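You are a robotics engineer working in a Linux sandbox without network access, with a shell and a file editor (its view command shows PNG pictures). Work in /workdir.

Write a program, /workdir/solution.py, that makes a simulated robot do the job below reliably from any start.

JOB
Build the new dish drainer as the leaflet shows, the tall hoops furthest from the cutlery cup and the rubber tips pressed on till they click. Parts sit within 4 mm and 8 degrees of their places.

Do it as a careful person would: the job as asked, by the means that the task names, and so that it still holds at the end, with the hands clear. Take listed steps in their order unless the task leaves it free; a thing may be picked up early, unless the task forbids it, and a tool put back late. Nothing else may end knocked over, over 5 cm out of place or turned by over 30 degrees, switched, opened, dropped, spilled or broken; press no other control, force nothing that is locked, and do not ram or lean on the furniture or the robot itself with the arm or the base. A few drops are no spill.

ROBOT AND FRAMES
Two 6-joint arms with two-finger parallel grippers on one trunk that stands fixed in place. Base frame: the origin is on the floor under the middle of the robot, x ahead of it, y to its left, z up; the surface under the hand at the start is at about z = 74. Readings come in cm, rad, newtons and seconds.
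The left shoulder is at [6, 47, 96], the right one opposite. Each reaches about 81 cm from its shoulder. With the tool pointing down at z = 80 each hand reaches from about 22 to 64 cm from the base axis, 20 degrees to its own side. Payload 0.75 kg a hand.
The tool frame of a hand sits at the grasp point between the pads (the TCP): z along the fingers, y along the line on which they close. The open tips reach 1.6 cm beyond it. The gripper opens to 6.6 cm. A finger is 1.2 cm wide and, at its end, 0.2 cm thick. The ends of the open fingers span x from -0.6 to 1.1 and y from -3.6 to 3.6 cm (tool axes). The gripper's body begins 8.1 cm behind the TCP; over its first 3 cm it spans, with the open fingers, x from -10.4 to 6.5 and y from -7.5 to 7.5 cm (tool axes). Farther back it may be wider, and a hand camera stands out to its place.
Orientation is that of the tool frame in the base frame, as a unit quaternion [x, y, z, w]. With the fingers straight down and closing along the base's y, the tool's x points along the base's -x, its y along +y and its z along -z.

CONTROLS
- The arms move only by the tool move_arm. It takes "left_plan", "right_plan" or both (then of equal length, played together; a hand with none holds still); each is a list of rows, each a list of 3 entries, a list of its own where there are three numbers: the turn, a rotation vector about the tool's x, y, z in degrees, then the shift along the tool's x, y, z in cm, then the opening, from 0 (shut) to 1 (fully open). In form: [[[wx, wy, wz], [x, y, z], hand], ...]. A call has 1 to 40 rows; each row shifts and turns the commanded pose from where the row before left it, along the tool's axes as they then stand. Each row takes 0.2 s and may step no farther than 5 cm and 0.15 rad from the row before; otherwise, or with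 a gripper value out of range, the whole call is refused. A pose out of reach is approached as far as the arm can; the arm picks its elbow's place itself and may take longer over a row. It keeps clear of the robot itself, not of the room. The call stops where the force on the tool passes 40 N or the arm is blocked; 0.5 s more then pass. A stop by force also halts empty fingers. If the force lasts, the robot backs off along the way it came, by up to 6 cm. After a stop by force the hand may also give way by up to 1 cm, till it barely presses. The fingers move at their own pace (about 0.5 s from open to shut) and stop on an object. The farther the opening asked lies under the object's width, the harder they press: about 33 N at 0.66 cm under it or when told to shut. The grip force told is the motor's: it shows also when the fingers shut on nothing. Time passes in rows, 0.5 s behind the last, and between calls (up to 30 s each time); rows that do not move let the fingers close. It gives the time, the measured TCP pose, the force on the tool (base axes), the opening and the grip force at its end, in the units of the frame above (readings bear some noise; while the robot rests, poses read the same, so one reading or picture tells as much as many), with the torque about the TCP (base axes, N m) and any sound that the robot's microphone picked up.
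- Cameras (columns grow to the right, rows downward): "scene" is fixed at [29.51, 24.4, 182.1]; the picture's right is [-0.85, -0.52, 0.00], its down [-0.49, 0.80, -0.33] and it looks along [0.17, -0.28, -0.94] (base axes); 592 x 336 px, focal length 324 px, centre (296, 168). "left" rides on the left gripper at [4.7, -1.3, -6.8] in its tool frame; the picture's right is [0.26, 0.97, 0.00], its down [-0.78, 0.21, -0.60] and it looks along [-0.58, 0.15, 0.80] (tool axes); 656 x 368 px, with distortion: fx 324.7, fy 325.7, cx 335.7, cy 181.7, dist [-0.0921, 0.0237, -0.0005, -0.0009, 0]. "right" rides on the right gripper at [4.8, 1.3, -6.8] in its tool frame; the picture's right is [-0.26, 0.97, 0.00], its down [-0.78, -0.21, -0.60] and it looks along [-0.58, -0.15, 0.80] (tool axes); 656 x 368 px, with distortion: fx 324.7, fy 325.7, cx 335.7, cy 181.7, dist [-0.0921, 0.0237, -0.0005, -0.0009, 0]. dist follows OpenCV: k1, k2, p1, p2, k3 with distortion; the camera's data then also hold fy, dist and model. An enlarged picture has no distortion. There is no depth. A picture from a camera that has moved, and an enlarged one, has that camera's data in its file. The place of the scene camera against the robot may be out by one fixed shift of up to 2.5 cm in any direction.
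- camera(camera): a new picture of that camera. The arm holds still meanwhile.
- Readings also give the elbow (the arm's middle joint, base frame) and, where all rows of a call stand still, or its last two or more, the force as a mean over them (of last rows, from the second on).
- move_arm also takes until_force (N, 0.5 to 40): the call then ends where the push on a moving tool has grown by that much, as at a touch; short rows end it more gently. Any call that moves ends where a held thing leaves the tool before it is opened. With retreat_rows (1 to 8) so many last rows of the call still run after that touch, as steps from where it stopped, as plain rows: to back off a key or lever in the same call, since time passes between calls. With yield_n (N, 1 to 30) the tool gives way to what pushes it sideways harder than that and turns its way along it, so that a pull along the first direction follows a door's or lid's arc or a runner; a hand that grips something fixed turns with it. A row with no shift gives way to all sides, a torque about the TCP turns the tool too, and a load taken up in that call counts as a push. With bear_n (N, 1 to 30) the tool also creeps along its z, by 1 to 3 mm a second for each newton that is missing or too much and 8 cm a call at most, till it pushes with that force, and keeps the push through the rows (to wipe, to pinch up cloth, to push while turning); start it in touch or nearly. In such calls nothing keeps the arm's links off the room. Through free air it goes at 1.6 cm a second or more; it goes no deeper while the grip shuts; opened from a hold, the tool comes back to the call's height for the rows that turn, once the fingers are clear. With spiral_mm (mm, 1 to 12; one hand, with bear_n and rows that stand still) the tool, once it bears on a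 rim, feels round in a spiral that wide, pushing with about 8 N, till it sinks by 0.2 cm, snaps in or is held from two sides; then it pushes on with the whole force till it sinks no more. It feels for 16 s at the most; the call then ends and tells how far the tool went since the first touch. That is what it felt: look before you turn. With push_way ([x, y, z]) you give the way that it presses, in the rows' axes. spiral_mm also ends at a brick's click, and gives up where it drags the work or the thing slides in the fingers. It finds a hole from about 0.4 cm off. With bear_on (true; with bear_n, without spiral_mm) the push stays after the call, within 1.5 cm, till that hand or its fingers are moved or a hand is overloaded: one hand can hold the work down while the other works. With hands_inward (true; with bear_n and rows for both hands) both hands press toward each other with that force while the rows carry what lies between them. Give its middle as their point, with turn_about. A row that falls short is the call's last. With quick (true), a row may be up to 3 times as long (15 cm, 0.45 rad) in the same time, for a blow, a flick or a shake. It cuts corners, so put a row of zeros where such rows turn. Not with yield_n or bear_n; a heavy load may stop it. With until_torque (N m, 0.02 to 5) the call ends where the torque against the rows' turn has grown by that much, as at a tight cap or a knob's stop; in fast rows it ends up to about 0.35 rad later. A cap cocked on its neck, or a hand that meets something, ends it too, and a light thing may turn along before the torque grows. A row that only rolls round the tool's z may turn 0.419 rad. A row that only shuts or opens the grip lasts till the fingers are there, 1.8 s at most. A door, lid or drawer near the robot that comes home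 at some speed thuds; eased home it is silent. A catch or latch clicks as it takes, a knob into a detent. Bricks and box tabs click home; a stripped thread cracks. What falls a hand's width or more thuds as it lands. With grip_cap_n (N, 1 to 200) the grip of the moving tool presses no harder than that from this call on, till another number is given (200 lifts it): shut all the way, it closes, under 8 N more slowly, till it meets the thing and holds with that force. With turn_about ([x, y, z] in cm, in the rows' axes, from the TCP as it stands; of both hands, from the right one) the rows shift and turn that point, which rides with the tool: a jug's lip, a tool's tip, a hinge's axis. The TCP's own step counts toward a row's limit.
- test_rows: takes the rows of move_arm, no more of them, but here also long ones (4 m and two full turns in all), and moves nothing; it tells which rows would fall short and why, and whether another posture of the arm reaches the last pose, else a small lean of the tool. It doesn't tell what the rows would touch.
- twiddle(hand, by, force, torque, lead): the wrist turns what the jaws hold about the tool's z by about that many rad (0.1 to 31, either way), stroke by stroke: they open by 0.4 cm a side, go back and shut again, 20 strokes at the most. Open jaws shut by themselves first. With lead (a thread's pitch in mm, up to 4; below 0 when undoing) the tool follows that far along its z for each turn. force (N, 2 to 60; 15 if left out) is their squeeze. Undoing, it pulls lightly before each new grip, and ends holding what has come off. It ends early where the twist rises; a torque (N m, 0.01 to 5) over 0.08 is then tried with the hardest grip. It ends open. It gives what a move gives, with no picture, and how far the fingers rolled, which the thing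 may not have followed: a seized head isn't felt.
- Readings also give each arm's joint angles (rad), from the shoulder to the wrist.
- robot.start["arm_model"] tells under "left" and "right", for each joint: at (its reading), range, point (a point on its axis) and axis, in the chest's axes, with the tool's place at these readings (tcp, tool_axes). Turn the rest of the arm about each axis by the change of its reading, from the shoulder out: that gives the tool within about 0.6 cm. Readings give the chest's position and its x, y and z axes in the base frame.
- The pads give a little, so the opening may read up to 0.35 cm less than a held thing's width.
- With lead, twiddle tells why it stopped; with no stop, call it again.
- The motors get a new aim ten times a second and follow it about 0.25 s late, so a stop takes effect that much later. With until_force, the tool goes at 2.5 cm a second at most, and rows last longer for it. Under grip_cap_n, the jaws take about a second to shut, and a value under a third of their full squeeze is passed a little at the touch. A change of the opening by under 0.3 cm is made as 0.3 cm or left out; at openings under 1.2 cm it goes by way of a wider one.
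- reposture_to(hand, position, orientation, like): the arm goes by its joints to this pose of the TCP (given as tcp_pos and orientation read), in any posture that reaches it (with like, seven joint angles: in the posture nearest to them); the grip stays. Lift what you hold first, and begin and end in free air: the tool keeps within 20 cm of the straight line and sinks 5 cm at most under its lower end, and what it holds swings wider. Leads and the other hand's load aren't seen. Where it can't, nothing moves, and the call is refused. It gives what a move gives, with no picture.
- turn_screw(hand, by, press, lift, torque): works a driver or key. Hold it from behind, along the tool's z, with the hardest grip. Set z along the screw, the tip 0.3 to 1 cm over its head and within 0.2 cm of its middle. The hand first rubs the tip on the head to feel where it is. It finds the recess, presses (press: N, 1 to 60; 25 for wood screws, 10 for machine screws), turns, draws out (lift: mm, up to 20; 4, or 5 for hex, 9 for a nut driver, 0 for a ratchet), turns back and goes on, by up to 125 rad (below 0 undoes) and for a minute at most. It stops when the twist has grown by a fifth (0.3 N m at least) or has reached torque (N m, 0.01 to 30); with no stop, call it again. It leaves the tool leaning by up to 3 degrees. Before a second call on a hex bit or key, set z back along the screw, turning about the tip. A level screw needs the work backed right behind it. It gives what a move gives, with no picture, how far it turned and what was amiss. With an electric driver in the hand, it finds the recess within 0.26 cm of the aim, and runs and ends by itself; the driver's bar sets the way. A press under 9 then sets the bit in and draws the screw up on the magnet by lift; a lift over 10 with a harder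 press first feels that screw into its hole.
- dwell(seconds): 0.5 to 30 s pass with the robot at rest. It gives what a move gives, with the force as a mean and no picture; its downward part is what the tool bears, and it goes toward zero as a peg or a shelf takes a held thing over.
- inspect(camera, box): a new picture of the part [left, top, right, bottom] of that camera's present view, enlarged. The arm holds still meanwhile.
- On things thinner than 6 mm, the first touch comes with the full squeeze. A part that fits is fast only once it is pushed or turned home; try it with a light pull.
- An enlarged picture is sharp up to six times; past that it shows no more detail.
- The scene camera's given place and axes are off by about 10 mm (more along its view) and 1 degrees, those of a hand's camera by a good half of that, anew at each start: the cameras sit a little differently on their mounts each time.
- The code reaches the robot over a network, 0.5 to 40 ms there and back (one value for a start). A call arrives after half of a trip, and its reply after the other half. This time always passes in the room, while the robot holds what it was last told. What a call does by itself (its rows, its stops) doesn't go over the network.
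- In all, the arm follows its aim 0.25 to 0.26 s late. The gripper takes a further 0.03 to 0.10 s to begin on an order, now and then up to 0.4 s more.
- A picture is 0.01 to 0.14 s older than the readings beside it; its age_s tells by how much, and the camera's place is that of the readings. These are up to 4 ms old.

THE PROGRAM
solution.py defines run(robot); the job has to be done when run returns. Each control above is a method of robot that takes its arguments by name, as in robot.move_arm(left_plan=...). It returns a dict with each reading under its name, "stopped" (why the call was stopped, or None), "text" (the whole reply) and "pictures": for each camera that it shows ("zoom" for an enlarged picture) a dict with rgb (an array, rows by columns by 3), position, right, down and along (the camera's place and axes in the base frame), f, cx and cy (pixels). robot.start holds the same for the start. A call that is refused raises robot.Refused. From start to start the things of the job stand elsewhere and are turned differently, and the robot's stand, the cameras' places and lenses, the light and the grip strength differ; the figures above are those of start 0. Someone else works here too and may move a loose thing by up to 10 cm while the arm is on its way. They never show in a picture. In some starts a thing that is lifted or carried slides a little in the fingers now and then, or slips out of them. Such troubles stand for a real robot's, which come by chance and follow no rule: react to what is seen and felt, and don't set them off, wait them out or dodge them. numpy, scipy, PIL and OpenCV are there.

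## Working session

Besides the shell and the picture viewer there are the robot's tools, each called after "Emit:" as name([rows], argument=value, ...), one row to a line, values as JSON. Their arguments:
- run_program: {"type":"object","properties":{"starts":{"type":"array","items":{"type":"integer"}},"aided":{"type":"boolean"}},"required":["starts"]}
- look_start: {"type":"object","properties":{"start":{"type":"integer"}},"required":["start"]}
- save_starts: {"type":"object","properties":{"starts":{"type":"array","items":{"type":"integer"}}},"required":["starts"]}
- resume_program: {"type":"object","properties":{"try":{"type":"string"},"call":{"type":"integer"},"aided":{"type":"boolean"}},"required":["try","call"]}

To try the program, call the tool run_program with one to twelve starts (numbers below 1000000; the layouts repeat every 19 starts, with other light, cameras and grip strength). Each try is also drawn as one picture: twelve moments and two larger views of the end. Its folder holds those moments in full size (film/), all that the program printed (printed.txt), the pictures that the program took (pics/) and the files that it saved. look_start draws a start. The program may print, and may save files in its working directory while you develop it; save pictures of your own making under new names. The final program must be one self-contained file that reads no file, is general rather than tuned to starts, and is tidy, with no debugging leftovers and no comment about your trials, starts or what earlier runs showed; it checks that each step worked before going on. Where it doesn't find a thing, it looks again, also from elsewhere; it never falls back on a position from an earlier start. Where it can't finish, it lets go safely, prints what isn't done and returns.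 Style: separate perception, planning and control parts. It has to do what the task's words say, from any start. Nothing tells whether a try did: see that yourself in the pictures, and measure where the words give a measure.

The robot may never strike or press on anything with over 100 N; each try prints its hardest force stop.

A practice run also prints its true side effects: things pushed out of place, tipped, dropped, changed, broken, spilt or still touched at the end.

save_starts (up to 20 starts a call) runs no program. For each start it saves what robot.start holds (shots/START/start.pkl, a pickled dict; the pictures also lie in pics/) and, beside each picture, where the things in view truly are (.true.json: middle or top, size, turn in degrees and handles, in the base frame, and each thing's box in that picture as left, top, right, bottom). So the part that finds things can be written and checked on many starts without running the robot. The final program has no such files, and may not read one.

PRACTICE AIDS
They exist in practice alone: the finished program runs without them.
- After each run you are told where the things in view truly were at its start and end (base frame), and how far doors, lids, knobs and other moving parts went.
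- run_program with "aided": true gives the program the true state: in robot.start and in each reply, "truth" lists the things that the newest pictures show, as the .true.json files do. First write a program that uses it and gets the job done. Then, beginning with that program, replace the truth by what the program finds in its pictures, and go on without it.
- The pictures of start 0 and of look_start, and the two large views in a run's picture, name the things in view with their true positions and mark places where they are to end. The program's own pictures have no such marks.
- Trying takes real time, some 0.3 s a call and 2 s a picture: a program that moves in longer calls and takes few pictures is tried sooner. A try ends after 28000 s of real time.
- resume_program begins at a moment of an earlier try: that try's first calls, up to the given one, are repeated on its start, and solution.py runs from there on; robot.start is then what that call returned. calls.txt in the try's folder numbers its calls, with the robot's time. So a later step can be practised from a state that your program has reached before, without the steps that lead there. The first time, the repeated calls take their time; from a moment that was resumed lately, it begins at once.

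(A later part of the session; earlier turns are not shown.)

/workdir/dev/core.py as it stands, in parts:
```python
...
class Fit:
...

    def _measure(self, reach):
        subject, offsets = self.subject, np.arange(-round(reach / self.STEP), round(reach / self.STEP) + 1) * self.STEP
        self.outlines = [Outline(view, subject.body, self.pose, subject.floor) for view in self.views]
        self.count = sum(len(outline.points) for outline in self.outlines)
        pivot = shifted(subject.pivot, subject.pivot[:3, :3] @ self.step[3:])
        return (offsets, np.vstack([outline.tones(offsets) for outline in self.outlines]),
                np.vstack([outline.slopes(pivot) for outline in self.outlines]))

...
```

View /workdir/view/t.png

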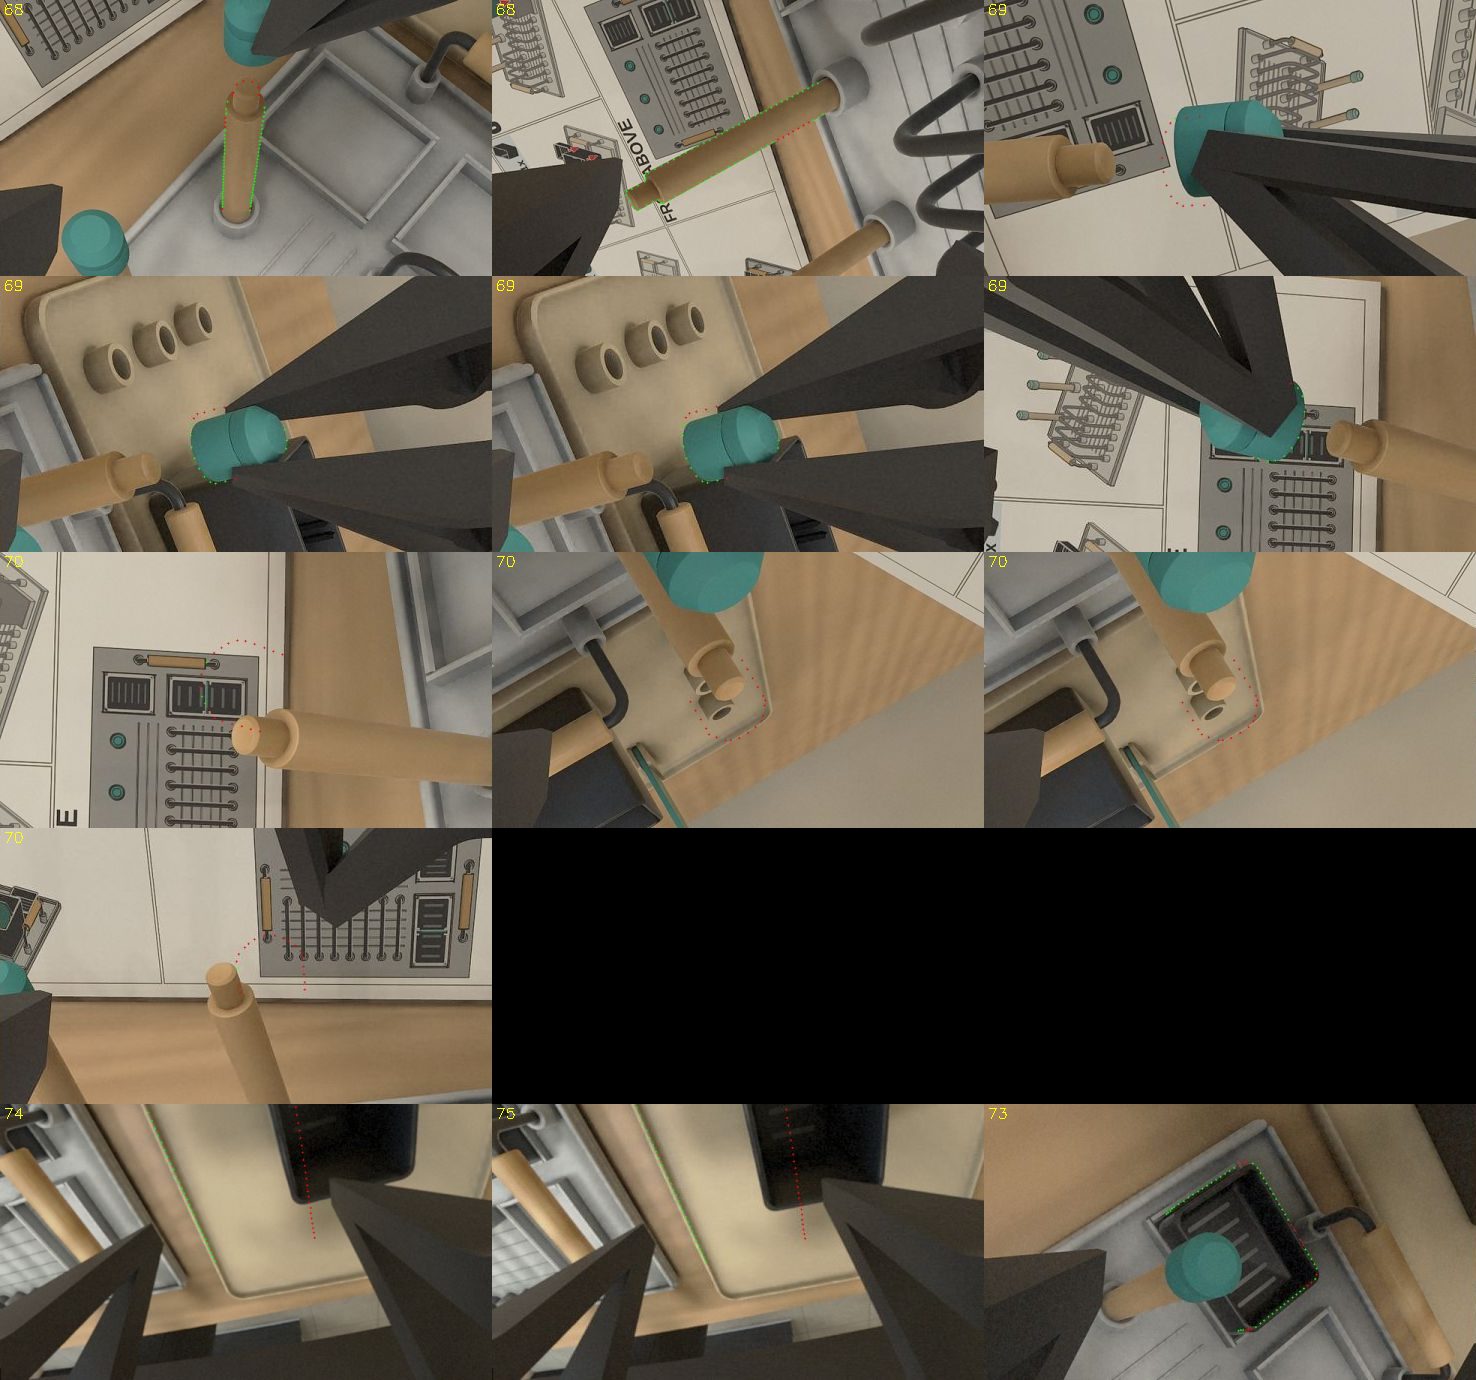

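```bash
cd /workdir/runs; grep -B7 -A9 'X insert' 023_start5/log.txt | grep -E 'in_hand|settle|_lower|measure|choose' | cut -c1-160; grep -B5 -A7 'X hand_over' 023_start4/log.txt | cut -c1-160; cat 023_start*/log.txt | grep 'settle 0.06' | awk '{printf "%s ", $NF}'; echo; cat 023_start*/log.txt | grep -B1 'in_hand' | grep measure | sed 's/.*fit//' | cut -c1-80 | awk '{printf "%s | ", $0; if (NR%2==0) print ""}' | sed 's/_measure//g'
```

```text
 136  288    = measure left 0.80 ->  fit q0.98 n144 v1 d0.032 step [-0.  0. -0.] [ 0.04  0.01 -0.  ] 007_measure
 141  295    = measure left ->  fit q1.10 n183 v2 d0.048 step [ 0.3  0.1 -0.9] [-0.18  0.2   0.06] 008_measure
 141  295   = in_hand handle[40.59 -18.95 78.81 h-0 l0.6] ->  
 148  300    = settle 0.06 -> 0.17 
 149  302   = _lower handle[41.06 -18.28 76.92 h-0 l1.2] -> 1.47 
 150  304  = choose seat handle -> handle[40.71 -18.81 79.02 h-1 l0.2] plan 0.4 r(-1.3,0.1,5.1 p30 l0 c0.0) insert r(-1.3,0.1,5.1 p30 l0 c0.0) 
 155  316    = measure left 0.80 ->  fit q0.98 n148 v1 d0.032 step [-0.  0. -0.] [0.04 0.   0.  ] 009_measure
 160  329    = measure left ->  fit q1.01 n167 v2 d0.060 step [-2.7 -0.4 -1.4] [-0.05  0.02 -0.03] 010_measure
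 160  329   = in_hand handle[40.55 -19.12 78.96 h-1 l3.2] ->  
 164  332    = settle 0.06 -> 0.05 
 416  834    = measure right 0.80 ->  fit q0.95 n75 v1 d0.052 step [-0.   0.  -0.1] [0.03 0.07 0.  ] 041_measure
 422  850    = measure right ->  fit q0.94 n188 v2 d0.045 step [-0.2 -0.   0. ] [0.04 0.41 0.29] 042_measure
 422  850   = in_hand low hoop[37.02 -8.01 78.74 h179 l0.2] ->  
 429  855    = settle 0.06 -> 0.04 
 431  858   = _lower low hoop[37.15 -9.43 76.59 h179 l2.3] -> 1.14 
 432  861  = choose seat low hoop -> low hoop[37.02 -8.70 79.11 h179 l0.5] plan 0.6 l(0.0,0.2,6.9 p21 l14 c0.0) insert l(0.0,0.2,6.9 p21 l14 c0.0) 
 437  874    = measure right 0.80 ->  fit q0.92 n88 v1 d0.049 step [-0.   0.  -0.1] [-0.    0.06  0.01] 043_measure
 442  888    = measure right ->  fit q0.87 n179 v2 d0.045 step [-4.9  0.5  1.4] [-0.06 -0.27 -0.02] 044_measure
 442  888   = in_hand low hoop[36.96 -7.97 78.83 h179 l5.6] ->  
 449  895    = settle 0.06 -> 0.19 
 117  235   gripped left 1.44
 118  237  = choose seat handle -> handle[51.41 27.63 77.03 h178 l1.3] plan 2.0 l(2.9,0.1,5.1 p61 l14 c0.0) pass r(-1.5,0.0,5.0 p14 l0 c0.0) 
 118  237  > hand_over handle[51.41 27.63 77.03 h178 l1.3] r(-1.5,0.0,5.0 p14 l0 c0.0)
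 126  264    = measure right ->  fit q1.13 n221 v2 d0.049 step [-1.  -1.9  0.6] [ 0.01  0.08 -0.03] 006_measure
 126  264   = in_hand handle[35.76 3.06 92.62 h103 l44.2] ->  
 127  266  X hand_over the right arm finds no free way 
 127  266  PRINT Trying again: the right arm finds no free way.
 127  266  = choose seat handle -> handle[35.76 3.06 92.62 h103 l44.2] plan 2.0 l(2.9,0.1,5.1 p58 l13 c0.0) pass r(-1.5,0.0,5.0 p14 l0 c0.0) 
 127  266  > hand_over handle[35.76 3.06 92.62 h103 l44.2] r(-1.5,0.0,5.0 p14 l0 c0.0)
 128  275   = park right ->  
 134  287    = measure right ->  fit q1.15 n239 v2 d0.041 step [ 1.   0.4 -0.4] [ 0.14 -0.09 -0.06] 007_measure
 134  287   = in_hand handle[36.06 1.37 91.71 h105 l23.1] ->  
 137  296   = settle 0.10 -> 0.08 
0.10 0.11 0.06 0.10 0.14 0.03 0.18 0.20 0.10 0.11 0.05 0.14 0.04 0.03 0.04 0.04 0.05 0.17 0.05 0.03 0.06 0.03 0.12 0.12 0.03 0.06 0.04 0.19 0.15 0.11 0.19 0.05 0.07 0.05 0.03 
 q0.91 n179 v2 d0.049 step [ 0.6 -0.4  0.2] [ 0.06 -0.13  0.37] 003 |  q1.13 n221 v2 d0.049 step [-1.  -1.9  0.6] [ 0.01  0.08 -0.03] 006 | 
 q1.15 n239 v2 d0.041 step [ 1.   0.4 -0.4] [ 0.14 -0.09 -0.06] 007 |  q1.08 n188 v2 d0.047 step [ 0.3  0.3 -0. ] [0.07 0.23 0.07] 009 | 
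 q0.97 n343 v2 d0.036 step [-0.2 -0.2 -0.2] [0.   0.03 0.19] 013 |  q0.88 n260 v2 d0.044 step [-0.  -0.4 -0.2] [-0.13  0.22  0.18] 017 | 
 q0.87 n256 v2 d0.039 step [0.2 0.3 0.1] [ 0.2  -0.24  0.42] 021 |  q0.99 n224 v2 d0.035 step [ 0.3  0.2 -0.7] [-0.09  0.25  0.02] 025 | 
 q0.92 n178 v2 d0.045 step [0.5 0.5 0.4] [-0.16 -0.07  0.3 ] 029 |  q0.99 n162 v2 d0.070 step [2.7 0.4 1. ] [-0.02 -0.08  0.33] 033 | 
 q0.99 n134 v2 d0.050 step [ 0.4 -3.9 -0.9] [ 0.22  0.   -0.08] 037 |  q0.94 n157 v2 d0.045 step [ 0.   0.2 -0.5] [-0.05  0.25  0.31] 041 | 
 q1.58 n187 v3 d0.065 step [-0.5 -0.1  0.1] [ 0.18 -0.16  0.24] 045 |  q1.55 n115 v3 d0.064 step [-0.3 -0.2 -0. ] [0.09 0.18 0.  ] 048 | 
 q1.75 n152 v2 d0.063 step [-0.2 -0.  -0.5] [-0.19 -0.02  0.21] 050 |  q1.24 n261 v4 d0.060 step [-0.  -0.4  0. ] [ 0.19 -0.03  0.11] 054 | 
 q0.84 n38 v4 d0.133 step [0.1 0.3 0.1] [-0.13 -0.05 -0.08] 058 |  q0.68 n19 v4 d0.159 step [-0.4 -1.   0.1] [-0.23  0.06 -0.07] 061 | 
 q0.80 n65 v4 d0.113 step [ 0.2 -0.9  0. ] [-0.02 -0.06  0.17] 065 |  q0.57 n61 v4 d0.127 step [ 0.4  1.5 -0.2] [ 0.17 -0.04 -0.  ] 069 | 
 q1.09 n219 v2 d0.040 step [ 1.7 -0.   0.4] [-0.1  -0.09  0.11] 003 |  q1.18 n235 v2 d0.039 step [ 1.4  4.  -0.9] [-0.05 -0.03 -0.01] 006 | 
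 q1.10 n183 v2 d0.048 step [ 0.3  0.1 -0.9] [-0.18  0.2   0.06] 008 |  q1.01 n167 v2 d0.060 step [-2.7 -0.4 -1.4] [-0.05  0.02 -0.03] 010 | 
 q0.95 n317 v2 d0.032 step [1.  4.  0.1] [-0.1  -0.17 -0.01] 014 |  q0.95 n264 v2 d0.035 step [-1.3  4.1  0.1] [0.18 0.1  0.21] 018 | 
 q0.78 n235 v2 d0.053 step [0.9 4.1 0.3] [ 0.01 -0.33  0.21] 022 |  q0.91 n235 v3 d0.036 step [ 0.9 -0.4  0.2] [-0.08 -0.16  0.32] 026 | 
 q0.97 n160 v2 d0.054 step [-5.7  0.2  1.7] [-0.09 -0.12  0.24] 030 |  q0.97 n174 v2 d0.043 step [ 0.1 -1.4 -0.2] [ 0.04 -0.08  0.  ] 034 | 
 q0.99 n147 v2 d0.060 step [ 0.4 -5.9  0.7] [ 0.02 -0.18 -0.23] 038 |  q0.94 n188 v2 d0.045 step [-0.2 -0.   0. ] [0.04 0.41 0.29] 042 | 
 q0.87 n179 v2 d0.045 step [-4.9  0.5  1.4] [-0.06 -0.27 -0.02] 044 |  q1.71 n118 v3 d0.067 step [ 0.3  0.2 -0.2] [-0.18 -0.07 -0.02] 048 | 
 q1.59 n184 v3 d0.061 step [ 0.3  0.7 -0. ] [0.13 0.07 0.13] 052 |  q1.44 n256 v4 d0.072 step [-0.6  0.1  0. ] [-0.13  0.05  0.27] 056 | 
 q0.84 n56 v4 d0.112 step [-0.9  2.2  0.4] [0.16 0.13 0.03] 060 |  q0.88 n68 v4 d0.117 step [-0.9  2.6  0.4] [0.14 0.03 0.12] 064 | 
 q1.00 n42 v4 d0.110 step [-0.7  2.6  0.2] [-0.03  0.09  0.01] 068 |  q0.73 n201 v3 d0.063 step [ 0.4 -1.8  1.8] [0.15 0.06 0.  ] 072 | 
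```

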